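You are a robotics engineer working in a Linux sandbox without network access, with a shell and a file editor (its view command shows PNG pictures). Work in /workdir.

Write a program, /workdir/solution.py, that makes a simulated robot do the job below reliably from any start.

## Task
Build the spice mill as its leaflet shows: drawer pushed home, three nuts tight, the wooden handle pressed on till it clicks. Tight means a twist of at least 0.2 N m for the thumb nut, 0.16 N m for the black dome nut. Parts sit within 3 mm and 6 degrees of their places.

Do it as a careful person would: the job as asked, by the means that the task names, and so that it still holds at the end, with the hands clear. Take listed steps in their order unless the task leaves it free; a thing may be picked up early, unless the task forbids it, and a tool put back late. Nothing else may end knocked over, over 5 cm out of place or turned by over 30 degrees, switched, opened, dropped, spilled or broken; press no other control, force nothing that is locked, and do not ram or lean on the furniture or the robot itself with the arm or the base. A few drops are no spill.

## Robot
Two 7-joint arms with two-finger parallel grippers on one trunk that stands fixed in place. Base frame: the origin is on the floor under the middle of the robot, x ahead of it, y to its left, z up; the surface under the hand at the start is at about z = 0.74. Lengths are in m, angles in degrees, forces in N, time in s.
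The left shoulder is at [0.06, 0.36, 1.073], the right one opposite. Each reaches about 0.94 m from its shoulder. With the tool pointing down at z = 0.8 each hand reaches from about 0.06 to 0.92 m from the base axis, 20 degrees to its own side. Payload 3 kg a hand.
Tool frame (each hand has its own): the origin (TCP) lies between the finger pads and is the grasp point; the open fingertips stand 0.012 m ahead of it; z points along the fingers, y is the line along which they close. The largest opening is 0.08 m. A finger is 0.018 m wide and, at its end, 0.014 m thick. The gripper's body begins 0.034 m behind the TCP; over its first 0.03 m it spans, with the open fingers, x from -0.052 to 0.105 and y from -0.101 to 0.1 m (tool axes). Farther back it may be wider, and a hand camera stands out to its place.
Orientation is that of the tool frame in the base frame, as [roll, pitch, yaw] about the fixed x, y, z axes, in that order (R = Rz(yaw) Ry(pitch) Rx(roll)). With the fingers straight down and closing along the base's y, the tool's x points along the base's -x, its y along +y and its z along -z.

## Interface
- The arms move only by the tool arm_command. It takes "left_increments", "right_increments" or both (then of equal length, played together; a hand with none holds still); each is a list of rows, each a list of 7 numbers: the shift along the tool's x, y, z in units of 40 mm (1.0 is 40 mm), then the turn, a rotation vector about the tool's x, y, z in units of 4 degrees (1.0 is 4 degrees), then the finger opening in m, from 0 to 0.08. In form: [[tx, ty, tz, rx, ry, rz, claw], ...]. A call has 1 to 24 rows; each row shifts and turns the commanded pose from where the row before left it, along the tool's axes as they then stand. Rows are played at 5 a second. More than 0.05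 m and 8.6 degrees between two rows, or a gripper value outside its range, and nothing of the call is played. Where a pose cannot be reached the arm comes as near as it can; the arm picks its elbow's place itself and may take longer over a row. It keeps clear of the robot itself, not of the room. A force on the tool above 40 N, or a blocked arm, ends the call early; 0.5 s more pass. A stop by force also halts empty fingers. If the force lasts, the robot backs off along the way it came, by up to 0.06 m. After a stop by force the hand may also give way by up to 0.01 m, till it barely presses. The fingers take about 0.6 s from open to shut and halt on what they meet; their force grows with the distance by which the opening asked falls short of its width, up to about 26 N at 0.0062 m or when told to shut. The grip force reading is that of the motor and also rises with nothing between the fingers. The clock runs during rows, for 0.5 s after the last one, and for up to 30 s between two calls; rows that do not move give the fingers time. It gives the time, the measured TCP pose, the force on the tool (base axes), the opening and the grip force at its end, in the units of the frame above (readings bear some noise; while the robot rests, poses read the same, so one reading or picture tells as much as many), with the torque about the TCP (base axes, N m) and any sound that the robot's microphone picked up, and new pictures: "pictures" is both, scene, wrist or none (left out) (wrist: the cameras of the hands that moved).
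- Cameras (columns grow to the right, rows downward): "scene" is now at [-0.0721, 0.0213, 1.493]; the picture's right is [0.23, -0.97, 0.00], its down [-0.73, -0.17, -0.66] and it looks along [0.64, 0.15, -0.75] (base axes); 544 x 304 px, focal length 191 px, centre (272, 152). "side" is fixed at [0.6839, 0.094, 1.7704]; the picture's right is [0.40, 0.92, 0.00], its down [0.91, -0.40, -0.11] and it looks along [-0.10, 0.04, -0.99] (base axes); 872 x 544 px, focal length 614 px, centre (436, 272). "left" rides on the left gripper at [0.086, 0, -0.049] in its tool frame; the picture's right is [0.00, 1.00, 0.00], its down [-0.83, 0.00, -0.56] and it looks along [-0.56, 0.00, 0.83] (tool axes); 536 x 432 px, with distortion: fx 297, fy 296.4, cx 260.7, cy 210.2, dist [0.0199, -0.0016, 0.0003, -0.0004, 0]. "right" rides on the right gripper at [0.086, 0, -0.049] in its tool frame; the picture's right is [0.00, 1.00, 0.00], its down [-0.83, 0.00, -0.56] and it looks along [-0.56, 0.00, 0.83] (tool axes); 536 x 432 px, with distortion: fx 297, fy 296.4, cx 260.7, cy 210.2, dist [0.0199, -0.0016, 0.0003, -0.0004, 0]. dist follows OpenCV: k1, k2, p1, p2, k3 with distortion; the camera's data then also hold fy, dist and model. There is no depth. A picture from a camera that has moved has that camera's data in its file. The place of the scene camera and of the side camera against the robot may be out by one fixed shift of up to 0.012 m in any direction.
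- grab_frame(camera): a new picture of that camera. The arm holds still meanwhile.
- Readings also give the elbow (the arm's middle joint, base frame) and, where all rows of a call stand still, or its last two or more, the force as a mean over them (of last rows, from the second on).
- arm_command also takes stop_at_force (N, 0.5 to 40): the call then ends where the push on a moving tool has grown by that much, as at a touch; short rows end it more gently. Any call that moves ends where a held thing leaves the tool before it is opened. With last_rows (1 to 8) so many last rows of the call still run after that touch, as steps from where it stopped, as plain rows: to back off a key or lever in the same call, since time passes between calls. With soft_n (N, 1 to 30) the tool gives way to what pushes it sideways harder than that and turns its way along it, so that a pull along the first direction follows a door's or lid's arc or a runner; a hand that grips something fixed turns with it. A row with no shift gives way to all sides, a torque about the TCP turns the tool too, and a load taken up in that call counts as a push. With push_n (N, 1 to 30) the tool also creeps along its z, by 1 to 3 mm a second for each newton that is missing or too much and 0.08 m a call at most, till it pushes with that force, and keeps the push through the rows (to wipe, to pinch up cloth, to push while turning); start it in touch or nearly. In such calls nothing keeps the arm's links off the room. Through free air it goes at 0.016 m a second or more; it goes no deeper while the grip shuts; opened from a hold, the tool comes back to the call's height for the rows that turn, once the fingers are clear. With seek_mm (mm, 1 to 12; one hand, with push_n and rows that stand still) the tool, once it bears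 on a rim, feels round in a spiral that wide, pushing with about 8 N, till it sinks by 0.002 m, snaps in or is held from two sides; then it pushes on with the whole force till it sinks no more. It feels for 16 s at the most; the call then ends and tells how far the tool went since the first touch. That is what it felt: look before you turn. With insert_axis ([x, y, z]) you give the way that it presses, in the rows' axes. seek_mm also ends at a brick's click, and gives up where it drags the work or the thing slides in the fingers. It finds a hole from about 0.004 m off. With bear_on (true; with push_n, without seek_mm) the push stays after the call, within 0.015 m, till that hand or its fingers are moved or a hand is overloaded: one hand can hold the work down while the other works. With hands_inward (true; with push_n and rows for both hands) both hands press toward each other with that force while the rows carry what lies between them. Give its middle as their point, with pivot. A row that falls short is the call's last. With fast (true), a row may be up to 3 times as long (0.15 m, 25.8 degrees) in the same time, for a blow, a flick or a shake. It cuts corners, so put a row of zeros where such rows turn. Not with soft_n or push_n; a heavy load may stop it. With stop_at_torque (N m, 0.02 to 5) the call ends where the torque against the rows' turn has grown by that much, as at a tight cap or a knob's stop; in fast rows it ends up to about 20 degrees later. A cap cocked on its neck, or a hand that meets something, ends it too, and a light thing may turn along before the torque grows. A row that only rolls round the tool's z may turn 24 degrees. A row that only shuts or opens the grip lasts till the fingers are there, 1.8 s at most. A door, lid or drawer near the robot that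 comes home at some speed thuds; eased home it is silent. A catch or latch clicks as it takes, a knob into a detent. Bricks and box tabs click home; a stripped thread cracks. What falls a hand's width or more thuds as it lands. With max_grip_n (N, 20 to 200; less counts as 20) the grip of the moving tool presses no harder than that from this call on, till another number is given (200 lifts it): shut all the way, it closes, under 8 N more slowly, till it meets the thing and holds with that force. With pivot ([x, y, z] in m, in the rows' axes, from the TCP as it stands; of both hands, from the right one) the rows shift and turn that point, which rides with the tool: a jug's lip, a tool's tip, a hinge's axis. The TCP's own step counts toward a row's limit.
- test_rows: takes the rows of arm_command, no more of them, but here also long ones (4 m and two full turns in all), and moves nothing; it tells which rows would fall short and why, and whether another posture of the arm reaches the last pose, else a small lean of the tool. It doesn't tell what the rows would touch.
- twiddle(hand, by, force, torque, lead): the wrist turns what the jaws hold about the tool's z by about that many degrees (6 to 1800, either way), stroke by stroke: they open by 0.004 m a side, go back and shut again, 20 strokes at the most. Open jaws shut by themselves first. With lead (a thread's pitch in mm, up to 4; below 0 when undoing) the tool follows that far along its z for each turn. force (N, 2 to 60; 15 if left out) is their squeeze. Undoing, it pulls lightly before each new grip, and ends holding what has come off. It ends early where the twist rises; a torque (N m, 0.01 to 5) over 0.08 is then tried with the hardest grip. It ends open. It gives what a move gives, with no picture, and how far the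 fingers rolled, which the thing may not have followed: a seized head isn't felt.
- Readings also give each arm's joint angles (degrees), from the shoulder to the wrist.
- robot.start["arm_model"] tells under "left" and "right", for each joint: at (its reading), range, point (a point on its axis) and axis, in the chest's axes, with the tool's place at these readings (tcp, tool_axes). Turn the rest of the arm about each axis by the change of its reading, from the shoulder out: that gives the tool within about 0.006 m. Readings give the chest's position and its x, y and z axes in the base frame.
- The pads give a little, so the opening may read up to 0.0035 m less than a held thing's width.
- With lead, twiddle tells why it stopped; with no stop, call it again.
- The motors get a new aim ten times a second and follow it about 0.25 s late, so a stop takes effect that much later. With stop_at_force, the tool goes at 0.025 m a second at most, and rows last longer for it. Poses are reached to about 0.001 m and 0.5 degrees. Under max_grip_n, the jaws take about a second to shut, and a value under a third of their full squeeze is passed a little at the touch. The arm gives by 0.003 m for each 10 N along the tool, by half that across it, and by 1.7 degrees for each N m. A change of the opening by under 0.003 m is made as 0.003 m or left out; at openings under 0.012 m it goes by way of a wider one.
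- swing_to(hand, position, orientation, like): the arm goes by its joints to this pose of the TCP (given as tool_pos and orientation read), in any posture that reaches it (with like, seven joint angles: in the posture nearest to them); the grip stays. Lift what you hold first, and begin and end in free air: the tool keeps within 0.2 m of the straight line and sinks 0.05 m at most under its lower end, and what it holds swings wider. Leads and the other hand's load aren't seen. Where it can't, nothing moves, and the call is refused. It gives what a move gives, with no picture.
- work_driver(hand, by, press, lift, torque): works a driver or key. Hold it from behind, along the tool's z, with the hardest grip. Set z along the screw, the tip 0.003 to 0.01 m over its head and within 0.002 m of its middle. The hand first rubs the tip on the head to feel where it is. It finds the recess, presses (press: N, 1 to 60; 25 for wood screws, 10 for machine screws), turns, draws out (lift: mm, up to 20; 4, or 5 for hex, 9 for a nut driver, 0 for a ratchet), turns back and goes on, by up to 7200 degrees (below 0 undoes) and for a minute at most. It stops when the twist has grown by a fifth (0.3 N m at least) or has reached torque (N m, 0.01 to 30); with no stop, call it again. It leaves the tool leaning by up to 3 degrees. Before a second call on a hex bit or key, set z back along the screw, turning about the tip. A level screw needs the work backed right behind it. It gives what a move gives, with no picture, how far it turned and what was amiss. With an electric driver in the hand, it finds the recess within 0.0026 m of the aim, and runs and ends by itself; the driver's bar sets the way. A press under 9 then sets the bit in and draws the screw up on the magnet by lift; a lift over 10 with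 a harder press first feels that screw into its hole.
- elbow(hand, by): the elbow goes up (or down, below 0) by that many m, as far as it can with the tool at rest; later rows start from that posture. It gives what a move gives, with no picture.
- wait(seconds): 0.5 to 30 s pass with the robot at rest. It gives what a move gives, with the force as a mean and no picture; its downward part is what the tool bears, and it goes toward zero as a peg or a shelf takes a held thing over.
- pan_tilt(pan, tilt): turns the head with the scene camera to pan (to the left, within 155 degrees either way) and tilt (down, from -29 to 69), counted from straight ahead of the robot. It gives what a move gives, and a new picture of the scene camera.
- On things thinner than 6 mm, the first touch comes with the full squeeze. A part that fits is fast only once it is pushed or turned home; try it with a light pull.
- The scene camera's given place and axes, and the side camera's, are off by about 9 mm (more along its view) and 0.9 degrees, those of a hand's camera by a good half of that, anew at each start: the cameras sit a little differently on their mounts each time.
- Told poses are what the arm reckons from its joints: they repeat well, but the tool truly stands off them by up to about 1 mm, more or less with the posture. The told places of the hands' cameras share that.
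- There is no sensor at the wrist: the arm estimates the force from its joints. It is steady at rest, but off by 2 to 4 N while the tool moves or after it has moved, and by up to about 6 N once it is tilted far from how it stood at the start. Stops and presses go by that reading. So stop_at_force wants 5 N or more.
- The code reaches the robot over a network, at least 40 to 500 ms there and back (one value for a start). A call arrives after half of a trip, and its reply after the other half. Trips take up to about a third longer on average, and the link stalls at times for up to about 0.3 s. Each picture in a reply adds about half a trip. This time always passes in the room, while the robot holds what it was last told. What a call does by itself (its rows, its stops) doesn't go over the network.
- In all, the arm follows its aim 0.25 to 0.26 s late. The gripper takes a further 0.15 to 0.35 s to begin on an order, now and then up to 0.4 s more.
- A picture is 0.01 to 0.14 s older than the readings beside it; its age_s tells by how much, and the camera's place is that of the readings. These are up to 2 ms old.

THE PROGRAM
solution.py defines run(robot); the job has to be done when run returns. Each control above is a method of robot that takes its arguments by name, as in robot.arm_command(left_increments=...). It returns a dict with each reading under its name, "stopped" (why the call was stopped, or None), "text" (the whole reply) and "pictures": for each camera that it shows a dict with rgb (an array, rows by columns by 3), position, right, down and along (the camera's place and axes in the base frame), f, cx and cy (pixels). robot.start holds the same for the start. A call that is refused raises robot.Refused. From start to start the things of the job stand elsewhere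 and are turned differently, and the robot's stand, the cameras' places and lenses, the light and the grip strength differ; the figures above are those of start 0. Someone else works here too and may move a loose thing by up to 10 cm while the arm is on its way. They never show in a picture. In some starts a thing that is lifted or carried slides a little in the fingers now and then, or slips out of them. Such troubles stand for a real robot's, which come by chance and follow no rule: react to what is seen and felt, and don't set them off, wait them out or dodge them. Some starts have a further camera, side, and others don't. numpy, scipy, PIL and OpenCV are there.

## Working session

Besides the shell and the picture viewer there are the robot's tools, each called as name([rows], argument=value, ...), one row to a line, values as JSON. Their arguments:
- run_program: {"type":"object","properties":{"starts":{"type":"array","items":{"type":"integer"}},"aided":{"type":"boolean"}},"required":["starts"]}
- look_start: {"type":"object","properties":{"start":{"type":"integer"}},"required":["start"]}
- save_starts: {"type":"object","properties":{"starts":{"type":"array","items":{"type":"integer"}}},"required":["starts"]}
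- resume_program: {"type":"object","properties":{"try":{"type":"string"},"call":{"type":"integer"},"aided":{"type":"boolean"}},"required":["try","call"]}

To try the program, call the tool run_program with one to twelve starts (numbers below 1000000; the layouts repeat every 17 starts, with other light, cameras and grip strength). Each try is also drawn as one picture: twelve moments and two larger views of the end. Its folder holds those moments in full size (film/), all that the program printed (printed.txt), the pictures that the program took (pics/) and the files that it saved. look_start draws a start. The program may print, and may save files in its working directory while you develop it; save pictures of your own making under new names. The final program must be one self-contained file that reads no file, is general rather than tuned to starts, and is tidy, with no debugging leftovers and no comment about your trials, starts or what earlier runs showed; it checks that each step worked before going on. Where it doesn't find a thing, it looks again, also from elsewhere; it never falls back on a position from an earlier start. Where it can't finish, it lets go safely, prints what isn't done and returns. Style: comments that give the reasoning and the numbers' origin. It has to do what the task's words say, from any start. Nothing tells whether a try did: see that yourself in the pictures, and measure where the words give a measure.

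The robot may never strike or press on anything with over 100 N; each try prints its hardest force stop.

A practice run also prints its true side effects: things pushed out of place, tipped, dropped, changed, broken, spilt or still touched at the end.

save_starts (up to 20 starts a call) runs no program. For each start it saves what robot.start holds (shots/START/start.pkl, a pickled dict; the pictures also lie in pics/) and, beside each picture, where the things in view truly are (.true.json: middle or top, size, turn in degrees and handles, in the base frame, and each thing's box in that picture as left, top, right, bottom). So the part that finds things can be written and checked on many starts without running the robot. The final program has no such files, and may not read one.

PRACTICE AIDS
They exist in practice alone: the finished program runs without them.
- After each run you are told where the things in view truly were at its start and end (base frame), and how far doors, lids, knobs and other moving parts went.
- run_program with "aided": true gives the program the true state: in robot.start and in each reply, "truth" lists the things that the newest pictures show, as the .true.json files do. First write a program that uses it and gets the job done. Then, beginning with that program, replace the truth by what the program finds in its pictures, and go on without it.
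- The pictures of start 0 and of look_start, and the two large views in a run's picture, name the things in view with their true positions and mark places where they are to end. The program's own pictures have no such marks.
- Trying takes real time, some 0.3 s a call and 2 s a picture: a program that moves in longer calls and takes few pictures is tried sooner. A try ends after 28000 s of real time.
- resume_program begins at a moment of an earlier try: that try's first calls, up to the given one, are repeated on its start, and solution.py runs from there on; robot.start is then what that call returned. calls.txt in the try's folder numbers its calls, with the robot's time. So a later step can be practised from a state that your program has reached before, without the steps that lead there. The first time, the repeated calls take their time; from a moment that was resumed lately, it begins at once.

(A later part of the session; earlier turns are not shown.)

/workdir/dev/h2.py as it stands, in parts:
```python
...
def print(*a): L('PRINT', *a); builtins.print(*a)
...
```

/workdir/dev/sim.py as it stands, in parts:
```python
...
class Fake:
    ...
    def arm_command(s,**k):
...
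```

```bash
cd /workdir; grep -n "def inspect" -A45 src/j_build.py; grep -n "def feel" -A45 src/f_arm.py; grep -n "def measure_mill" -A70 src/*.py | cut -d- -f2- | head -100
```

```text
16:    def inspect(self, arm, step):
17-        """Looks at the mill; returns how far the step's part is from its seat, in mm along the seat's axes."""
18-        view, part = arm.look(), self.fitted(step.kind.name)
19-        self.measure_mill([view])
20-        if not self.measure([part], [view], step.slack, part.pose):
21-            raise Trouble(f"the {part.name} does not show on the mill")
22-        return (inv(self.fitted(step.on).pose @ step.seat) @ part.pose)[:3, 3] / MM
23-
24-    def settle_case(self):
25-        """Moves the case if the drawer or the hands lack room where it stands."""
26-        for _ in range(3):
27-            move = self.case_move()
28-            if not move:
29-                return
30-            self.move_case(*move)
31-
32-    def move_case(self, grasp, way, path):
33-        arm = self.go(way)
34-        arm.grip(0)
35-        self.measure_mill([arm.look()])
36-        tool = self.case @ grasp.pose
37-        arm.exit = 0, tool @ HOVER
38-        arm.move(tool @ mm(z=-20))
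39-        if arm.feel(tool) > 2 * MM or abs(arm.grip(0.08) - grasp.width) > 4 * MM:
40-            raise Trouble("the fingers found no hold in the case")
41-        # One run of rows that ends as high as it began, since the arm sags under the case.
42-        stops = [tool, *(T @ grasp.pose for T in path)]
43-        stopped = arm.rows([tool] + [T for a, b in zip(stops, stops[1:]) for T in steps_to(a, b, 6 * MM)] + stops[-1:] * 2)
44-        self.mill[0].pose = arm.tool @ inv(grasp.pose) if stopped else path[-1]
45-        arm.exit = 0, arm.tool @ HOVER
46-        arm.leave()
47-        if stopped:
48-            raise Trouble(f"the case did not get to its place: {stopped}")
49-        self.measure_mill([arm.look()])
50-
51-    def push_drawer(self, step):
52-        drawer = self.fitted("drawer")
53-        knob = (inv(self.case) @ drawer.pose @ mm(64.5))[0, 3] / MM
54-        way = self.to_knob(self.relief(drawer), knob)
55-        arm = self.go(way)
56-        start, end = (inv(self.case) @ T for T in (way.hover @ inv(HOVER), way.tool))
57-        for pushes in range(4):
58-            # From in front a picture gives the drawer's depth to 3 mm only, so the push goes on till it
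59-            # is stopped, or else so far beyond home that the case slides.
60-            if self.inspect(arm, step)[0] < 4 and pushes:
61-                drawer.pose = self.case @ step.seat
189:    def feel(self, goal, step=2 * MM, force=6):
190-        """A slow move that ends at a touch; returns how far short of the goal it ended."""
191-        self.line(goal, step, stop_at_force=force)
192-        return apart(self.tool, goal)
193-
194-    def grip(self, opening):
195-        if abs(opening - self.claw) > MM or abs(opening - self.opening) > 3 * MM:
196-            self.claw = float(np.clip(opening, 0, 0.08))
197-            self.rows([self.tool] * 2)
198-        return self.opening
199-
200-    def leave(self):
201-        """Backs out of a tight place, letting go of all but a load."""
202-        if self.exit:
203-            (opening, goal), self.exit = self.exit, None
204-            if not self.load:
205-                self.grip(opening)
206-            self.move(goal)
207-
208-    def look(self):
209-        """A picture.  The camera's told place is steadier than the tool's, so it gives the tool's too."""
210-        view = View(self.robot.grab_frame(camera=self.side)["pictures"][self.side], self)
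211-        offset = inv(self.read_tool @ CAMERA) @ view.told
212-        self.cameras.append(np.r_[offset[:3, 3], rotvec(offset)])
213-        self.tool = view.told @ inv(CAMERA @ twist(np.mean(self.cameras, 0)))
214-        return view
src/i_job.py:163:    def measure_mill(self, views, *held):
164-        """An arm misjudges its own height by up to 1 mm, so to each view the mill may stand a little high or low."""
165-        self.level_mill()
166-        self.things += held   # what the hand holds hides a piece of the mill
167-        seen = self.measure(self.mill, views, (2, 2, 0.8, 0, 0, 1.5))
168-        self.things = [thing for thing in self.things if thing not in held]
169-        if not seen:
170-            raise Trouble("the mill is not where it was")
171-
172-    def examine(self, part):
173-        """Close looks from three sides tell in which of several ways a part lies."""
174-        views, rests, others = [], self.rests(part.kind), self.others(part)
175-        for headings in HEADINGS.reshape(3, -1)[:, 2:6]:
176-            views += self.glance(shift(*part.middle) @ rz(heading) @ ry(lean) @ DOWN @ mm(z=-100)
177-                                 for heading in headings for lean in (0, 30, 50))
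178-        place = min((part.pose @ inv(rest) for rest in rests), key=tilt_of)
179-        place = shift(*place[:2, 3], TABLE) @ rz(yaw_of(place))
180-        guesses = [guess for rest in rests for guess in swivelled(Thing(part.kind, place @ rest))]
181-        for guess in guesses:
182-            fit([guess], views, 1.3 * guess.doubt, others)
183-        part.pose = max(part, *guesses, key=lambda guess: evidence([guess], views, others, 0.5)).pose
184-        if part.name == "nut" and not 20 < tilt_of(part.pose) < 160:
185-            # Either way up its outline is much the same, so the neck's rim decides: it scores 0.3, a plain top 0.05.
186-            neck = Thing(NECK, shift(*part.middle[:2], TABLE))
187-            part.pose = neck.pose @ NUT_ON_HEAD if evidence([neck], views, others, 1) > 0.14 else neck.pose
188-        if not self.measure([part], views, part.doubt):
189-            raise Trouble(f"the {part.name} is not where it was")
190-
191-    def take(self, part, grasp, way):
192-        """Looks at the part from close by, grips it and checks the grip by its width."""
193-        arm, held = self.go(way), inv(part.pose) @ way.tool
194-        if not self.measure([part], [arm.look()], np.where(np.isin(np.arange(6), (0, 1, 5)), 1.5, 0.3) * part.doubt):
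195-            raise Trouble(f"the {part.name} is not where it was")
196-        tool = part.pose @ held
197-        self.touched = part.kind
198-        self.used.append(grasp)
199-        arm.exit = grasp.opening, tool @ HOVER
200-        arm.move(tool @ mm(z=-40))
201-        if arm.feel(tool, 3 * MM, 8) > 2.5 * MM and arm.feel(tool, 2 * MM, 10) > 2.5 * MM:
202-            raise Trouble(f"the fingers met something on their way to the {part.name}")
203-        if abs(arm.grip(0) - grasp.width + MM) > 2.5 * MM:
204-            raise Trouble(f"the fingers closed to {arm.opening / MM:.1f} mm, which is not the {part.name}'s width")
205-        self.things.remove(part)
206-        arm.load, arm.grasp, arm.exit = part, grasp, None
207-        if part.aloft:   # askew on the spindle, it would bind and draw that out
208-            arm.move(mm(z=10) @ shift(*part.middle) @ rz(yaw_of(part.pose)) @ shift(*-part.shape.middle) @ held, 2 * MM)
209-        arm.move(mm(z=20) @ arm.tool, 6 * MM)
210-        return arm
211-
212-    @staticmethod
213-    def let_go(arm):
214-        """Opens the fingers a little and draws them back along themselves."""
215-        arm.load, arm.exit = None, (arm.grasp.opening, arm.tool @ HOVER)
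216-        arm.leave()
217-
218-    def set_down(self, arm, places):
219-        """Puts what the hand holds on the table, at the first of the places that it can reach."""
220-        part, relief = arm.load, self.relief()
221-        way = next(filter(None, (self.to_goal(relief, arm, [(T, 0) for T in poses], arm.grasp, LIFT) for poses in places)), None)
222-        self.go(way)
223-        arm.feel(mm(z=-1) @ way.tool)
224-        part.pose = way.tool @ inv(arm.grasp.pose)
225-        self.things.append(part)
226-        self.let_go(arm)
227-        if not self.measure([part], [arm.look()], (4, 4, 0, 0, 0, part.doubt[5])):
228-            raise Trouble(f"the {part.name} is not where it was put")
229-
230-    def set_aside(self, part, helps=lambda: True):
231-        """Moves a part to a place where that helps, if there is one; returns whether it did."""
232-        start = part.pose
233-        for poses in self.spare_places(part) if self.can_take(part) else ():
```

```bash
cd /workdir; sed -n 115,132p runs/068_start188/calls.txt | cut -c1-400; cat runs/068_start188/printed.txt; cat dev/k6.py; cat dev/mk2.sh; cat dev/h2.py src/h2.py 2>/dev/null | head -120
```

```text
115 262.4 s arm_command
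116 265.8 s arm_command
117 267.1 s arm_command
118 269.4 s arm_command
119 269.6 s grab_frame
120 271.6 s swing_to
121 273.3 s arm_command
122 273.6 s grab_frame
123 276.5 s arm_command
124 281.4 s arm_command
125 282.5 s arm_command
126 284.9 s arm_command
127 285.1 s grab_frame
128 287.9 s swing_to
129 289.2 s arm_command
130 289.4 s grab_frame
131 291.2 s arm_command
132 294.9 s arm_command
The mill is built.
# rebuild states of an unaided run from its pictures
ONLY='abcdefghij'
exec(open('lib.py').read()); exec(open('w1.py').read().split('def whole')[1].split('def parts_of')[0].join(['def whole','']))
d='/workdir/runs/064_start179'
class R: start=start(9)
B=Builder(R); V=[]
def P(a,b,h): return [f for f in sorted(glob.glob(d+f'/pics/*_{h}.png')) if a<=int(os.path.basename(f)[:3])<=b]
for arm in B.arms:
    own=[View(pic(f),arm) for f in P(1,54,arm.side)]; calibrate(arm,own); V+=own
B.scan=lambda:V; B.glance=lambda t:[]; B.find_opening=lambda v:0; B.survey()
B.things=[t for t in B.things if t.name not in('drawer','ring','spindle','hopper')]
B.mill[0].pose=shift(.542,.105,TABLE)@rz(-91)
B.mill+=[Thing(s.kind,B.case@s.seat) for s in STEPS[:4]]
V2=[View(pic(f),arm) for arm in B.arms for f in P(284,330,arm.side)]
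print(B.measure(B.mill,nearest_views(V2,B.mill[0]),B.mill[0].doubt),B.case[:3,3],yaw_of(B.case))
def keep(n,name):
    pickle.dump(dict(n=n,things=[(t.name,t.pose) for t in B.things],mill=[(t.name,t.pose) for t in B.mill],table=B.table,scenery=B.scenery,
            arms=[(a.mount,a.cast,a.cameras,.032,a.shoulder) for a in B.arms],step=4),open(d+f'/state{name}.pkl','wb'))
keep(155,4); keep(155,0)
bar=B.loose('bar')[0]; B.things.remove(bar); bar.pose=B.case@STEPS[4].seat; B.mill.append(bar); keep(244,44)
B.things.append(B.mill.pop()); bar.pose=mm(z=7)@bar.pose
print('uncovered',uncovered(B.relief(bar),bar),uncovered(B.relief(bar,*B.mill),bar))
print(B.measure([bar],nearest_views(V2,bar),(2,2,3,8,6,4)),bar.middle,yaw_of(bar.pose),tilt_of(bar.pose),(inv(B.case)@bar.pose).round(3))
#!/bin/sh
cd /workdir; for f in src/*.py; do cat $f; echo; echo; done > solution.py; for f in "$@"; do cat dev/$f >> solution.py; done


# ---- dev harness: logs belief against truth
import pickle, time, traceback, builtins
LOG = open('log.txt', 'w')
def L(*a): builtins.print(*a, file=LOG, flush=True)
def print(*a): L('PRINT', *a); builtins.print(*a)
NM={'case':'mill case','drawer':'mill drawer','ring':'grinding ring','spindle':'mill spindle','hopper':'copper hopper','bar':'bridge bar','washer':'nylon washer','collar':'steel collar','crank':'red crank','nut':'thumb nut','dome':'black dome nut','handle':'wooden crank handle','rest':'mill parts rest','holder':'spindle holder'}
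class Spy:
    def __init__(s, r): s.r=r; s.start=r.start; s.Refused=r.Refused; s.n=N0; s.pics={}; s.truth=[]; s.last=r.start
    def __getattr__(s, k):
        def f(**kw):
            try: R=getattr(s.r,k)(**kw)
            except s.Refused as e: L('REFUSED',k,e); raise
            s.n+=1
            if R.get('truth'): s.truth=R['truth']
            if k!='grab_frame': s.last=R
            else: s.pics[kw['camera']]=s.pics.get(kw['camera'],0)+1
            h=kw.get('hand') or ('left' if 'left_increments' in kw else 'right')
            st=R.get('stopped')
            if k!='grab_frame': TRACE.append((s.n,k,h,R[h+'_joint angles'],R[h+'_tool_pos'],R[h+'_elbow'],R[h+'_contact_force'],kw.get('like'),st))
            if k=='twiddle' or (st and 'force on the tool changed' not in st) or R.get('heard') or 'push_n' in kw:
                L(f'    #{s.n}',k,h,R.get(h+'_contact_force'),st and st[:110],R.get('heard') or '',R.get('fingers rolled',''))
            return R
        return f
def vs(spy, t, frame=None):
    c=[x for x in spy.truth if x['name']==NM[t.name]]
    if not c: return 'no truth'
    x=min(c,key=lambda x:norm(np.array(x['centre'])-t.middle)); d=(t.middle-x['centre'])*1e3
    out=f"err {d.round(1).tolist()}"
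    if t.kind.period: out+=f" yaw {wrap(yaw_of(t.pose)-x['yaw'],t.kind.period):.1f}"
    return out+f" tilt {tilt_of(t.pose):.0f}/{x['tilt']}"
def wrapm(cls, name, after):
    old=getattr(cls,name)
    def f(self,*a,**k):
        r=old(self,*a,**k); after(self,r,*a,**k); return r
    setattr(cls,name,f)
LAST=None; SPY=None; N0=0; STATE=None; VIEWS=[]; TRACE=[]
def m_after(self,r,things,views,*a,**k):
    if len(views)>1 and r and things[0].name!='case': return
    e=[evidence(things,views,self.others(*things),t) for t in(1,0)]
    L(f'   #{SPY.n} measure {things[0].name}x{len(things)} {len(views)}v edge {e[0]:.2f} col {e[1]/(e[0]+1e-9):.2f} {"ok" if r else "NO"}',vs(SPY,things[0]))
wrapm(Builder,'measure',m_after)
def yaws():
    t={x['name']:x['yaw'] for x in SPY.truth}; d,s,c,m=(t.get(n,np.nan) for n in('black dome nut','mill spindle','red crank','mill case'))
    return f'd-s {wrap(d-s):.0f} s-c {wrap(s-c,90):.0f} c-m {wrap(c-m):.0f}'
wrapm(Builder,'examine',lambda s,r,p: L(f'  #{SPY.n} examined {p.name}',vs(SPY,p),f'heading {yaw_of(p.pose@ry(-45)):.0f}'))
wrapm(Builder,'see_crank',lambda s,r,*a: L('   crank',round(s.crank_heading,1),yaws()))
wrapm(Builder,'inspect',lambda s,r,arm,step: L('   inspect',step.kind.name,r.round(1).tolist()))
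wrapm(Builder,'survey',lambda s,r: L(f'  #{SPY.n} survey missing',[k.name for k in KINDS.values() if sum(t.kind is k for t in s.others())<k.count],s.case[:2,3].round(3),round(yaw_of(s.case))))
wrapm(Builder,'take',lambda s,r,part,grasp,way: L(f'  #{SPY.n} took {part.name} {r.side} lean {tilt_of(r.tool@DOWN):.0f} width {r.opening*1e3:.1f} cost {way.cost:.1f}'))
wrapm(Builder,'set_down',lambda s,r,*a: L(f'  #{SPY.n} set down'))
wrapm(Builder,'case_move',lambda s,r: L('  case move',r and (r[2][-1][:2,3].round(3),round(yaw_of(r[2][-1])),r[1].arm.side)))
wrapm(Arm,'feel',lambda s,r,*a,**k: r>.0005 and L(f'    #{SPY.n} feel short {r*1e3:.1f}'))
_fit=fit
def fit(things,views,doubt,others=(),frame=None):
    T=things[0].pose; _fit(things,views,doubt,others,frame)
    if len(views)==1:
        VIEWS.append((SPY.n,views[0].arm.side,views[0].pose,[(t.name,t.pose) for t in things],T,dict(opening=views[0].arm.opening,others=[(t.name,t.pose) for t in others])))
        if frame is not None and any(a.load is things[0] for a in B.arms):
            D=inv(frame)@things[0].pose@inv(T)@frame; L(f'   #{SPY.n} in hand',(D[:3,3]*1e3).round(1).tolist(),np.degrees(rotvec(D)).round(1).tolist(),f'ev {evidence(things,views,others):.2f}',vs(SPY,things[0]))
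def keep(self,step):
    st=dict(n=SPY.n,things=[(t.name,t.pose) for t in self.things],mill=[(t.name,t.pose) for t in self.mill],table=self.table,scenery=self.scenery,
            arms=[(a.mount,a.cast,a.cameras,a.claw,a.shoulder) for a in self.arms],step=STEPS.index(step))
    pickle.dump(st,open(f'state{st["step"]}.pkl','wb'))
_build=Builder.build
def build(self,step):
    L(f'== #{SPY.n} t={SPY.last["t"]:.0f}',step.kind.name)
    if not self.failures: keep(self,step)
    return _build(self,step)
Builder.build=build
_rows=Arm.rows
def rows(self,poses,**k):
    r=_rows(self,poses,**k)
    if len(poses) in(6,8) and self.claw==0 and not self.load and not k and len(B.mill)==12: L(f'    #{SPY.n} wrench',round(B.mill[-1].turned),np.dot(self.reading.get(B.other_arm(self).side+'_mean force',[0,0,0]),B.fitted('crank').pose[:3,1]*.0835).round(2),self.joints.round().astype(int).tolist())
    return r
Arm.rows=rows
wrapm(Builder,'move_case',lambda s,r,*a: L('  case moved',s.case[:2,3].round(3),round(yaw_of(s.case),1)))
TOPPLE={}
_take=Builder.take
def take(self,part,grasp,way):
    arm=_take(self,part,grasp,way)
    if part.name in TOPPLE:
        a,z=TOPPLE.pop(part.name); R=self.relief()
        if a: self.go(cheapest(R.way(arm,[shift(*arm.tool[:3,3])@mm(z=z)@rz(h)@ry(a)@DOWN],.06) for h in HEADINGS))
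        else: arm.move(mm(z=z)@arm.tool)
        arm.claw=.06; arm.load=None; arm.rows([arm.tool]*6); arm.move(mm(z=30)@arm.tool); raise Trouble('test drop')
    return arm
Builder.take=take
def run(robot):
    global SPY,B
    SPY=Spy(robot); B=Builder(SPY); left=list(STEPS); t0=time.process_time()
    try:
        if STATE:
            B.things,B.mill=([Thing(KINDS[n],T) for n,T in STATE[k]] for k in('things','mill')); B.table,B.scenery=STATE['table'],STATE['scenery']
            for a,x in zip(B.arms,STATE['arms']): a.mount,a.cast,a.cameras,a.claw,a.shoulder=x
            left=left[STATE['step']:LAST]
        while left and B.persist(left[0]): left.pop(0)
        B.rest()
        print("Not done: " + ", ".join(step.kind.name for step in left) if left else "The mill is built.", f'{SPY.n} calls, t={SPY.last["t"]:.0f}, cpu {time.process_time()-t0:.0f}')
    except Exception: print(traceback.format_exc()[-900:])
    pickle.dump(VIEWS,open('views.pkl','wb')); pickle.dump(TRACE,open('trace.pkl','wb'))
```

```bash
cd /workdir; sed -n 1,15p src/j_build.py; sed -n 126,330p src/j_build.py; grep -n "def to_knob" -A28 src/h_plan.py; cat dev/emb.py dev/o_state.py | cut -c1-300
```

```text
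# ---------------------------------------------------------------------------
# The job.  Each piece of work may be begun anew after a failure: it first
# looks at how far things have got.
# ---------------------------------------------------------------------------

ATTEMPTS = 6
THREAD = 2160            # the nuts take six turns of 1 mm
STROKE = 170             # of the wrist, in degrees
ARM_OF_CRANK = 0.0835    # from the spindle to the pin


class Builder(Hands):
    near = None    # the arm that has just let go of a part on the mill
    finished = 0   # how many pieces of work on that part are done


    @property
    def level_crank(self):
        """The crank's pose but for its droop."""
        return self.case @ mm(z=133) @ rz(self.crank_heading)

    def see_crank(self, arm):
        view, crank = arm.look(), self.fitted("crank")
        self.measure_mill([view])
        handle = [part for part in self.mill if part.name == "handle"]
        if not self.measure([crank, *handle], [view], CRANK_SLACK, crank.pose):
            raise Trouble("the crank does not show on the mill")

    def tighten_dome(self, step):
        """The spindle turns freely, so one hand holds the crank back while the other turns the nut."""
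        def plan():
            return self.to_fork(self.relief(self.fitted("crank"), self.fitted("dome")), self.level_crank)

        if not plan():
            costs = [(cost + abs(wrap(heading - self.crank_heading)) / 20, heading) for heading, cost in self.crank_headings()]
            self.aim_crank(step, min(costs, default=(0, 0))[1])
        _, fork, way = plan() or (0, None, None)
        holder = self.go(fork)
        held = inv(self.level_crank) @ fork.tool
        self.see_crank(holder)
        tool = self.level_crank @ held
        holder.exit = fork.opening, tool @ mm(z=-60)
        holder.move(tool @ mm(z=-30))
        if holder.feel(tool, 3 * MM, 8) > 4 * MM:
            raise Trouble("the fingers met the crank's end")
        self.park(self.screw(way, step, self.wrench, alone=False))
        holder.leave()

    def wrench(self, arm, nut):
        """Quick strokes overshoot and could force the spindle's square round in the crank.  So the dome nut's last
        half turn is made in small steps, and the twist is read from the crank's push on the hand that holds it."""
        def twist():
            return ARM_OF_CRANK * np.dot(arm.reading[self.other_arm(arm).side + "_mean force"], self.fitted("crank").pose[:3, 1])

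        self.spin(arm, nut, THREAD - 120)
        arm.call("wait", seconds=1)
        zero, felt, stroke_end = twist(), 0, nut.turned
        for _ in range(60):
            if nut.turned >= stroke_end:
                self.wind_back(arm)
                arm.grip(0)
                stroke_end += STROKE
            # Once seated, the twist grows by 0.0125 N m a degree.
            angle = 12 if felt < 0.05 else 4
            end = arm.tool @ mm(z=angle / 360) @ rz(angle)
            arm.rows([arm.tool, *steps_to(arm.tool, end, MM), *[end] * 4])
            nut.turned, felt = nut.turned + angle, abs(twist() - zero)
            if felt > 0.23:
                # Turning back takes the spindle's square to the middle of its play in the crank.
                arm.rows(arm.tool @ rz(np.linspace(0, -10, 6)))
                return True
        return False

    def aim_crank(self, step, aim=0):
        """Turns the crank to the drawer's end, or some other heading, by its hub and the dome nut together, which loosens nothing."""
        for _ in range(3):
            crank, off = self.fitted("crank"), wrap(self.crank_heading - aim)
            relief = self.relief(crank, self.fitted("dome"))
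            grasps = [mm(z=133) @ fingertips(6, spin=spin) for spin in (0, 90, 180, 270)]
            paths = [self.case @ rz(aim + np.linspace(off, 0, 5)) @ grasp for grasp in grasps]
            way = cheapest(relief.way(arm, [path[0] @ HOVER, *path, path[-1] @ HOVER], 0.038, tool=path[0])
                           for arm in self.arms for path in paths)
            arm = self.go(way)
            grasp = inv(self.case @ rz(aim + off)) @ way.tool
            self.see_crank(arm)
            if abs(wrap(self.crank_heading - aim)) < 2:
                return
            start, end = self.case @ rz([self.crank_heading, aim]) @ grasp
            arm.exit = way.opening, start @ HOVER
            arm.move(start @ mm(z=-30))
            if arm.feel(start, 3 * MM, 8) > 2.5 * MM or abs(arm.grip(0) - 0.0245) > 3 * MM:
                raise Trouble("the fingers did not close on the crank's hub")
            arm.exit = way.opening, end @ HOVER
            arm.move(end)
            crank.pose = self.case @ mm(z=133) @ rz(aim)
            arm.leave()
            self.see_crank(arm)
            if abs(wrap(self.crank_heading - aim)) < 3:
                return
        raise Trouble("the crank does not stay where it is turned")

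    def press_handle(self, step):
        """Presses with shut fingertips.  The crank gives by 4 degrees till it lies on the thumb nut, and the
        handle clicks only when it stands along its pin, so the tips go with it and then feel to either side."""
        if any(arm.heard for arm in self.arms):
            return
        handle, crank = self.fitted("handle"), self.fitted("crank")
        relief = self.relief(handle, crank)
        tools = crank.pose @ step.leave @ rz(HEADINGS) @ fingertips(36)
        way = cheapest(relief.way(arm, [tool @ HOVER, tool @ mm(z=10)], 0, tool=tool) for arm in self.arms for tool in tools)
        arm = self.go(way)
        held = inv(crank.pose) @ way.tool
        self.see_crank(arm)
        self.check(step, arm)
        level = self.level_crank
        bent = level @ mm(z=5) @ ry(4) @ mm(z=-5) @ held
        arm.exit = 0, level @ held @ HOVER
        arm.move(level @ held @ mm(z=-8))
        arm.rows([arm.tool, level @ held, *steps_to(level @ held, bent @ mm(z=2), 2 * MM)])
        for force, x, y in (26, 0, 0), (30, 1.5, 0), (30, -1.5, 0), (30, 0, 1.5), (30, 0, -1.5):
            aside = shift(*level[:3, :3] @ [x * MM, y * MM, 0]) @ arm.tool
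            if not arm.heard:
                arm.rows([arm.tool, *[aside] * 12, *[arm.tool] * 2], push_n=force)
        arm.line(level @ held @ mm(z=-12), 3 * MM)   # the arm's give comes off this way back
        arm.leave()
        if not arm.heard:
            raise Trouble("the handle has not clicked")

    def over_mill(self):
        return self.go(self.to_nut(self.relief(), self.case @ mm(z=175), self.arms))

    def look_at_mill(self, step):
        """A part that is not found on the table may have fallen into its place, or beside the case."""
        view = self.over_mill().look()
        self.measure_mill([view])
        part = Thing(step.kind, self.fitted(step.on).pose @ step.leave)
        fit([part], [view], step.slack, self.others(), part.pose)
        if evidence([part], [view], self.others(), 0.5) > 0.35:   # the mill's own edges can score up to 0.3 there
            self.mill.append(part)
            self.finished = 0
        elif self.failures and not step.kind.period and not self.loose(part.name):
            self.look_in_shade(step.kind)

    def check(self, step, arm=None):
        """Sees that the part went as far as it should.  If not, it counts as loose again."""
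        arm = arm or self.near or self.over_mill()
        part, off = self.fitted(step.kind.name), self.inspect(arm, step) - (inv(step.seat) @ step.leave)[:3, 3] / MM
        if off[2] > 2.5 + step.slack[2]:
            self.things.append(self.mill.pop())
            raise Trouble(f"the {part.name} stands {off[2]:.0f} mm too high")
        if part.name in ("crank", "dome"):
            self.see_crank(arm)
        elif part.name != "drawer":   # its seat places it more truly than a picture can
            part.pose = self.fitted(step.on).pose @ step.leave

    def build(self, step):
        self.settled, self.near = STEPS.index(step) + 1, None
        self.level_mill()
        if len(self.mill) == self.settled and self.missing(step.kind):
            self.look_at_mill(step)
        if len(self.mill) == self.settled:
            if step.kind.name == "drawer":
                self.settle_case()
            elif step.kind.name == "handle":
                self.aim_crank(step)
            self.near, self.finished = self.fetch(step), 0
            self.arms[0].heard = self.arms[1].heard = False
            self.insert(self.near, step)
        works = {"drawer": [self.check, self.push_drawer], "nut": [self.check, self.tighten_nut],
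                 "dome": [self.check, self.tighten_dome], "handle": [self.press_handle, self.aim_crank]}
        for work in works.get(step.kind.name, [self.check])[self.finished:]:
            self.level_mill()
            work(step)
            self.finished += 1

    def recover(self):
        """Backs out, sees afresh where everything is, and empties the hands."""
        for arm in self.arms:
            arm.leave()
        self.survey()
        for arm in self.arms:
            if arm.load:
                self.set_down(arm, self.spare_places(arm.load))

    def persist(self, step):
        for self.failures in range(ATTEMPTS):
            try:
                if self.failures or not self.mill:
                    self.recover()
                self.build(step)
                return True
            except Trouble as trouble:
                print(f"Attempt {self.failures + 1} at the {step.kind.name} failed: {trouble}.")
                self.upset |= {step.kind, self.touched}
        return False

    def rest(self):
        for arm in self.arms:
            try:
                arm.leave()
                if arm.load:
                    self.set_down(arm, self.spare_places(arm.load))
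                self.park(arm)
            except Trouble as trouble:
                print(f"The {arm.side} arm stays where it is: {trouble}.")


def run(robot):
    builder, left = Builder(robot), list(STEPS)
    while left and builder.persist(left[0]):
        left.pop(0)
    builder.rest()
    print("Not done: " + ", ".join(step.kind.name for step in left) if left else "The mill is built.")
171:    def to_knob(self, relief, x):
172-        """The way for shut fingers to push the drawer's knob from x mm before the case's middle till it is home."""
173-        ways = []
174-        for arm, (lean, spin) in product(self.arms, ((-26, 180), (-21, 180), (52, 0))):
175-            lead = 12 * abs(np.sin(np.radians(lean))) + 9 * np.cos(np.radians(lean))   # of the fingertips' front corner
176-            start, end = (self.case @ fingertips(20, lean, at + lead, spin) for at in (x + 8, 94.5))
177-            ways.append(relief.way(arm, [start @ HOVER, start, end], 0, lean > 0))
178-        return cheapest(ways)
179-
180-    def awkwardness(self, drawer):
181-        """A cost for building the mill where the case now is; infinite if the drawer or the hands lack room."""
182-        if not self.relief(drawer, self.mill[0]).clears(drawer_path(self.case), 8, 4):
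183-            return np.inf
184-        relief, (goals, back) = self.relief(drawer), self.goals(STEPS[0])
185-        ways = [self.to_knob(relief, 143), *(self.to_nut(relief, self.case @ mm(x, 0, 113), self.arms) for x in (64, -64)),
186-                cheapest(self.to_goal(relief, arm, goals, grasp, back) for grasp in drawer.kind.grasps for arm in self.arms)]
187-        headings = self.crank_headings(4, ()) if all(ways) else []
188-        if len(headings) < 2:
189-            return np.inf
190-        return sum(way.cost for way in ways) + min(cost for _, cost in headings) + 2 * (not self.transfer(drawer, goals, back))
191-
192-    def hindered(self):
193-        """How many parts the growing mill would keep the hands from, each at its turn."""
194-        things, mill, count = self.things, self.mill, 0
195-        self.things, self.mill = list(things), list(mill)
196-        for step in STEPS:
197-            for part in self.loose(step.kind.name)[:1]:
198-                count += apart(part.pose, self.case) < 0.3 and not self.can_take(part) and self.can_take(part, *self.mill)
199-                self.things.remove(part)
# emb.py RUN STEP -> o_state.py (for resume_program)
import sys,glob,pickle,zlib,base64
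d=glob.glob(f'/workdir/runs/{sys.argv[1]}*')[0]; b=open(f'{d}/state{sys.argv[2]}.pkl','rb').read(); n=pickle.loads(b)['n']
open('/workdir/dev/o_state.py','w').write(f"import zlib,base64\nSTATE=pickle.loads(zlib.decompress(base64.b64decode({base64.b64encode(zlib.compress(b))!r})))\nN0={n}\n")
print('resume at',n); print(*open(d+'/calls.txt').read().split('\n')[n-3:n+3],sep='\n')
import zlib,base64
STATE=pickle.loads(zlib.decompress(base64.b64decode(b'eJzt3X2wLOldH/ZZ7aJ1FsWAJQzBsUiydiHZjmwoqAKzu7cNFAJWkpEMiWML413t4iXW676YiCBbSpBAZK0F+8qAcBCwFlWQSH/4BamIzQ0ruwJhFapQYGWwwZIKCblkQHFEwGArd+69vafP3J6Zp7ufp5/fdH8+qq/2vsyZ6XnOr/t8b8/ba29687tv2VzxmovPeviGl1+88/sefuqD933jy//KAxe/7vKf3Hj3XfdffPgPvvyhl7
N0=155
LAST=5
ERR=[(0,0,0),(0,0,1.1),(0,0,-1.1),(1.5,0,0),(-1.5,0,0),(0,1.4,0),(0,-1.4,0),(1,.6,.7)]
_fi=Builder.feel_in
def feel_in(self,arm,step,goal,held,back):
    x,y,a=ERR.pop(0) if ERR else (0,0,0); L('ERR',x,y,a)
    return _fi(self,arm,step,goal@mm(x,y)@rz(a),held,back)
Builder.feel_in=feel_in
_p=Builder.persist
def persist(self,step):
    while _p(self,step):
        if not ERR: return True
        self.things.append(self.mill.pop())
Builder.persist=persist
```

```bash
cd /workdir; sed -n 115,193p src/f_arm.py; grep -n "^STEPS" -B14 -A22 src/*.py | cut -d- -f3-; ls runs/068_start188 runs/068_start199; ls runs/068_start199/pics | head -80 | tr '\n' ' '; sed -n 55,100p runs/068_start199/calls.txt | tr '\n' ';'
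```

```text
            found.append(np.c_[q123.T, q4, q5, q6, q7] * self.signs)
        middle = JOINT_RANGE.mean(1)
        q = middle + wrap(np.vstack(found) - middle)
        # Rows need some play at each joint; at 26 degrees the elbow is straight.
        return q[(self.play(q) > 6).all(1) & (q[:, 3] > 42)]

    def follow(self, joints, tool):
        """For each of these postures the nearest that reaches the pose; NaN where none is near."""
        postures = np.vstack([self.postures(tool), np.full(7, 1e3)])
        nearest = postures[norm(joints[..., None, :] - postures, axis=-1).argmin(-1)]
        return np.where(np.abs(nearest - joints).max(-1, keepdims=True) < 60, nearest, np.nan)

    @staticmethod
    def play(joints):
        return np.minimum(joints - JOINT_RANGE[:, 0], JOINT_RANGE[:, 1] - joints)

    def strain(self, joints):
        """Small for an upright elbow that is well bent, and joints far from their ends."""
        ease = ((joints[..., [0, 2, 4]] / [90, 45, 140]) ** 2).sum(-1)
        cramp = (np.maximum(0, 1 - self.play(joints) / 25) ** 2).sum(-1)
        return ease + 2 * cramp + np.maximum(0, (70 - joints[..., 3]) / 20) ** 2

    def call(self, control, **arguments):
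        try:
            self.reading = getattr(self.robot, control)(**arguments)
        except self.robot.Refused as refusal:
            raise Refusal(f"the {self.side} arm refused: {refusal}") from None
        self.tool = self.read_tool
        self.heard |= any(word in str(self.reading.get("heard")) for word in ("snap", "click"))
        if self.load and (self.opening < self.grasp.width / 2 or "left the tool" in str(self.reading["stopped"])):
            name, self.load = self.load.name, None
            raise Trouble(f"the {name} slipped out of the fingers")
        return self.reading["stopped"]

    def swing(self, joints, tool, halvings=2):
        """swing_to has its own idea of what is clear; where it finds no way, it is led along this one by halves."""
        angles = Rotation.from_matrix(tool[:3, :3]).as_euler("xyz", degrees=True)
        try:
            if self.call("swing_to", hand=self.side, position=tool[:3, 3].tolist(), orientation=angles.tolist(), like=joints.tolist()):
                raise Trouble(f"the {self.side} arm's swing ended early: {self.reading['stopped']}")
        except Refusal:
            if not halvings:
                raise
            middle = (self.joints + joints) / 2
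            self.swing(middle, self.frames(middle)[-1], halvings - 1)
            self.swing(joints, tool, halvings - 1)

    def carry(self, joints, tool):
        """The same swing in stages of 4 cm.  In one go it reaches 0.6 m/s, and a part that slips is flung among the others."""
        track = self.frames(np.linspace(self.joints, joints, 20))[-1][:, :3, 3]
        for stage in np.linspace(self.joints, joints, 2 + int(norm(np.diff(track, axis=0), axis=1).sum() / 0.04))[1:-1]:
            with suppress(Refusal):
                self.swing(stage, self.frames(stage)[-1], 0)
        self.swing(joints, tool)

    def rows(self, poses, **options):
        """Plays the steps from pose to pose; returns why they stopped, if they did."""
        steps = [inv(a) @ b for a, b in zip(poses, poses[1:])]
        rows = [[*(s[:3, 3] / 0.04).tolist(), *(np.degrees(rotvec(s)) / 4).tolist(), self.claw] for s in steps]
        for first in range(0, len(rows), 24):
            if self.call("arm_command", **{self.side + "_increments": rows[first:first + 24]}, **options):
                return self.reading["stopped"]
        if apart(self.tool, poses[-1]) < 1.5 * MM:   # steps are truer than the reading, which is noisy
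            self.tool = poses[-1]
        return None

    def line(self, goal, step=12 * MM, **options):
        return self.rows([self.tool, *steps_to(self.tool, goal, step), goal], **options)

    def move(self, goal, step=12 * MM):
        """A straight move through free air."""
        if self.line(goal, step) or apart(self.tool, goal) > 8 * MM:
            raise Trouble(f"the {self.side} arm fell short of its aim: {self.reading['stopped']}")

    def feel(self, goal, step=2 * MM, force=6):
        """A slow move that ends at a touch; returns how far short of the goal it ended."""
        self.line(goal, step, stop_at_force=force)
        return apart(self.tool, goal)

    On a rim it may `search` so many mm to the sides."""

    def __init__(self, name, seat, back, leave=np.eye(4), sweeps=((0, 0),), slack=(0.5, 0.5, 2, 0, 0, 0), sunk=5, search=5, on="case"):
        self.kind, self.seat, self.leave, self.sunk = KINDS[name], seat, leave @ seat, sunk * MM
        self.tries = sorted(product(NUDGES[norm(NUDGES, axis=1) < search], sweeps),   # the likeliest errors first
                            key=lambda each: round(norm(each[0]), 1) + 1.5 * each[1][0] ** 2)
        self.swivel, self.slack, self.on = np.abs(sweeps).max(), slack, on
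        self.back = np.array(back if np.ndim(back) else (0, 0, back)) * MM


# The leaflet's order.  Nuts slide on till 6 mm over their seats, where the thread begins.  A sweep is the
# turn in which a part is set on and that to which it is then swivelled: the bar's two studs leave it 0.8 degrees
# either way, and the crank's square hole, with 15 degrees of play, must drop over the square within 77 degrees.
CRANK_SLACK = (0.5, 0.5, 1.5, 1, 4, 6)
src/d_parts.py:190:STEPS = [
    Step("drawer", mm(30, 0, 12), (64, 0, 0), mm(48, 0, 1), slack=(3, 0.7, 0.5, 0, 0, 1)),
    Step("ring", mm(z=56), 8, sunk=3.5),
    Step("spindle", mm(z=51), 27, slack=(0.3, 0.3, 2, 1, 1, 0), sunk=3.3),
    Step("hopper", mm(z=64), 92),
    Step("bar", mm(z=105), 51, sweeps=[(angle, angle) for angle in (0, 0.7, -0.7, 1.4, -1.4)], slack=(0.7, 1.5, 4, 0, 4, 1.5)),
    Step("nut", mm(64, 0, 113), 6.4, mm(z=5.6), sunk=3),
    Step("nut", mm(-64, 0, 113), 6.4, mm(z=5.6), sunk=3),
    Step("washer", mm(z=113), 43),
    Step("collar", mm(z=117), 39),
    Step("crank", mm(z=133), 23, sweeps=((-39, 38),), slack=CRANK_SLACK),
    Step("dome", mm(z=143), 7, mm(z=6), sunk=3.5),
    # A long search would turn the crank away under the handle.
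    Step("handle", mm(83.5, 0, 4), 16, mm(z=2), slack=(0.7, 0.7, 4, 0, 0, 0), search=2.5, on="crank"),
]
runs/068_start188:
cal.pkl
calls.txt
film
film.png
pics
printed.txt
solution.py

runs/068_start199:
cal.pkl
calls.txt
film
film.png
pics
printed.txt
solution.py
```

```bash
cd /workdir; cat > solution.py <<'EOF'
import numpy as np
from scipy.spatial.transform import Rotation
def run(robot):
    r=robot.start; print('stopped:',r['stopped'],r.get('heard'),r['left_contact_force'],r['left_tool_pos'])
    def truth():
        t={x['name']:x for x in robot.grab_frame(camera='left')['truth']}
        c,d=t['mill case'],t['mill drawer']; a=np.radians(c['yaw']); u=np.array([np.cos(a),np.sin(a),0]); v=np.array([-u[1],u[0],0])
        o=np.array(d['centre'])-c['centre']
        print('  off',round(o@u*1e3,1),round(o@v*1e3,1),round(o[2]*1e3,1),'case',round(np.array(c['centre'])@u*1e3,1),c['centre'],c['yaw'],'dr',d['yaw'],d['tilt'],'tcp',round((np.array(r['left_tool_pos'])-c['centre'])@u*1e3,1),r['left_tool_pos'][2],'F',round(np.dot(r['left_contact_force'],u),1),r['left_contact_force'][2],r.get('heard'))
        return u
    u=truth()
    for s in [-1.5]*7+[3,3,6]:
        R=Rotation.from_euler('xyz',r['left_orientation'],degrees=True).as_matrix()
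        r=robot.arm_command(left_increments=[[*(R.T@u*s/40).tolist(),0,0,0,0]]); truth()
EOF
```

```text
(no output)
```

resume_program(try="068_start199", call=93, aided=true)

```text
start 199: the program ran to its end; ended at 262 s after 21 calls; force stops 0; side effects: none; picture: runs/069_start199/film.png
truly, at the start (base frame, m): mill case middle [0.488, 0.128, 0.802], turned 59.0 degrees; mill drawer middle [0.481, -0.207, 0.758], turned -115.0 degrees; grinding ring middle [0.48, 0.292, 0.751], turned 85.0 degrees; mill spindle middle [0.74, 0.174, 0.792], turned 45.0 degrees; copper hopper middle [0.721, 0.285, 0.76], turned -105.0 degrees; bridge bar middle [0.641, -0.165, 0.758], turned -75.0 degrees; nylon washer middle [0.745, -0.106, 0.756], turned -75.0 degrees; steel collar middle [0.423, 0.282, 0.748], turned -50.0 degrees; red crank middle [0.46, -0.061, 0.751], turned 167.0 degrees; thumb nut middle [0.812, 0.398, 0.747], turned 0.0 degrees; thumb nut middle [0.62, 0.095, 0.747], turned 10.0 degrees; black dome nut middle [0.606, 0.043, 0.751], turned 79.0 degrees; wooden crank handle middle [0.735, -0.038, 0.753], turned 176.0 degrees; brass post middle [0.55, -0.319, 0.787], turned -90.0 degrees; mill parts rest middle [0.694, -0.151, 0.747], turned -75.0 degrees; brass post middle [0.55, -0.363, 0.787], turned -90.0 degrees
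truly, at the end (base frame, m): mill case middle [0.387, 0.043, 0.802], turned 45.0 degrees; mill drawer middle [0.409, 0.064, 0.77], turned 45.0 degrees; grinding ring middle [0.48, 0.292, 0.751], turned 85.0 degrees; mill spindle middle [0.74, 0.174, 0.792], turned 45.0 degrees; copper hopper middle [0.721, 0.285, 0.76], turned -105.0 degrees; bridge bar middle [0.641, -0.165, 0.758], turned -75.0 degrees; nylon washer middle [0.745, -0.106, 0.756], turned -75.0 degrees; red crank middle [0.46, -0.061, 0.751], turned 167.0 degrees; thumb nut middle [0.812, 0.398, 0.747], turned 0.0 degrees; thumb nut middle [0.62, 0.095, 0.747], turned 10.0 degrees; black dome nut middle [0.606, 0.043, 0.751], turned 79.0 degrees; wooden crank handle middle [0.735, -0.038, 0.753], turned 176.0 degrees; spindle holder middle [0.555, 0.35, 0.749], turned -90.0 degrees; mill parts rest middle [0.694, -0.151, 0.747], turned -75.0 degrees; brass post middle [0.55, -0.363, 0.787], turned -90.0 degrees; brass post middle [0.55, -0.319, 0.787], turned -90.0 degrees
stopped: stopped in row 21 (left hand): the force on the tool changed by as much as was asked; the commanded pose now lies on the row's line, as far along as the tool got None [2.0, -1.4, -3.0] [0.4698, 0.1241, 0.7748]
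  off 35.4 -1.4 -32.0 case 304.1 [0.387, 0.043, 0.802] 45.0 dr 45.0 0 tcp 115.9 0.7748 F 0.4 -3.0 None
  off 35.4 -1.4 -32.0 case 304.1 [0.387, 0.043, 0.802] 45.0 dr 45.0 0 tcp 114.6 0.775 F 0.4 -2.9 None
  off 35.4 -1.4 -32.0 case 304.1 [0.387, 0.043, 0.802] 45.0 dr 45.0 0 tcp 114.3 0.7752 F 3.5 -3.2 None
  off 35.4 -1.4 -32.0 case 304.1 [0.387, 0.043, 0.802] 45.0 dr 45.0 0 tcp 114.3 0.7751 F 5.4 -3.2 None
  off 35.4 -1.4 -32.0 case 304.1 [0.387, 0.043, 0.802] 45.0 dr 45.0 0 tcp 114.3 0.7755 F 7.0 -3.3 None
  off 30.4 -0.7 -32.0 case 304.1 [0.387, 0.043, 0.802] 45.0 dr 45.0 0 tcp 110.4 0.7747 F 3.7 -3.6 None
  off 30.4 -0.7 -32.0 case 304.1 [0.387, 0.043, 0.802] 45.0 dr 45.0 0 tcp 110.3 0.7752 F 7.5 -3.6 None
  off 30.4 -0.7 -32.0 case 304.1 [0.387, 0.043, 0.802] 45.0 dr 45.0 0 tcp 110.3 0.7748 F 8.8 -3.4 None
  off 30.4 -0.7 -32.0 case 304.1 [0.387, 0.043, 0.802] 45.0 dr 45.0 0 tcp 110.3 0.7751 F 5.3 -3.3 None
  off 30.4 -0.7 -32.0 case 304.1 [0.387, 0.043, 0.802] 45.0 dr 45.0 0 tcp 111.3 0.7748 F -0.4 -3.4 None
  off 30.4 -0.7 -32.0 case 304.1 [0.387, 0.043, 0.802] 45.0 dr 45.0 0 tcp 117.7 0.7749 F 0.4 -3.0 None
```

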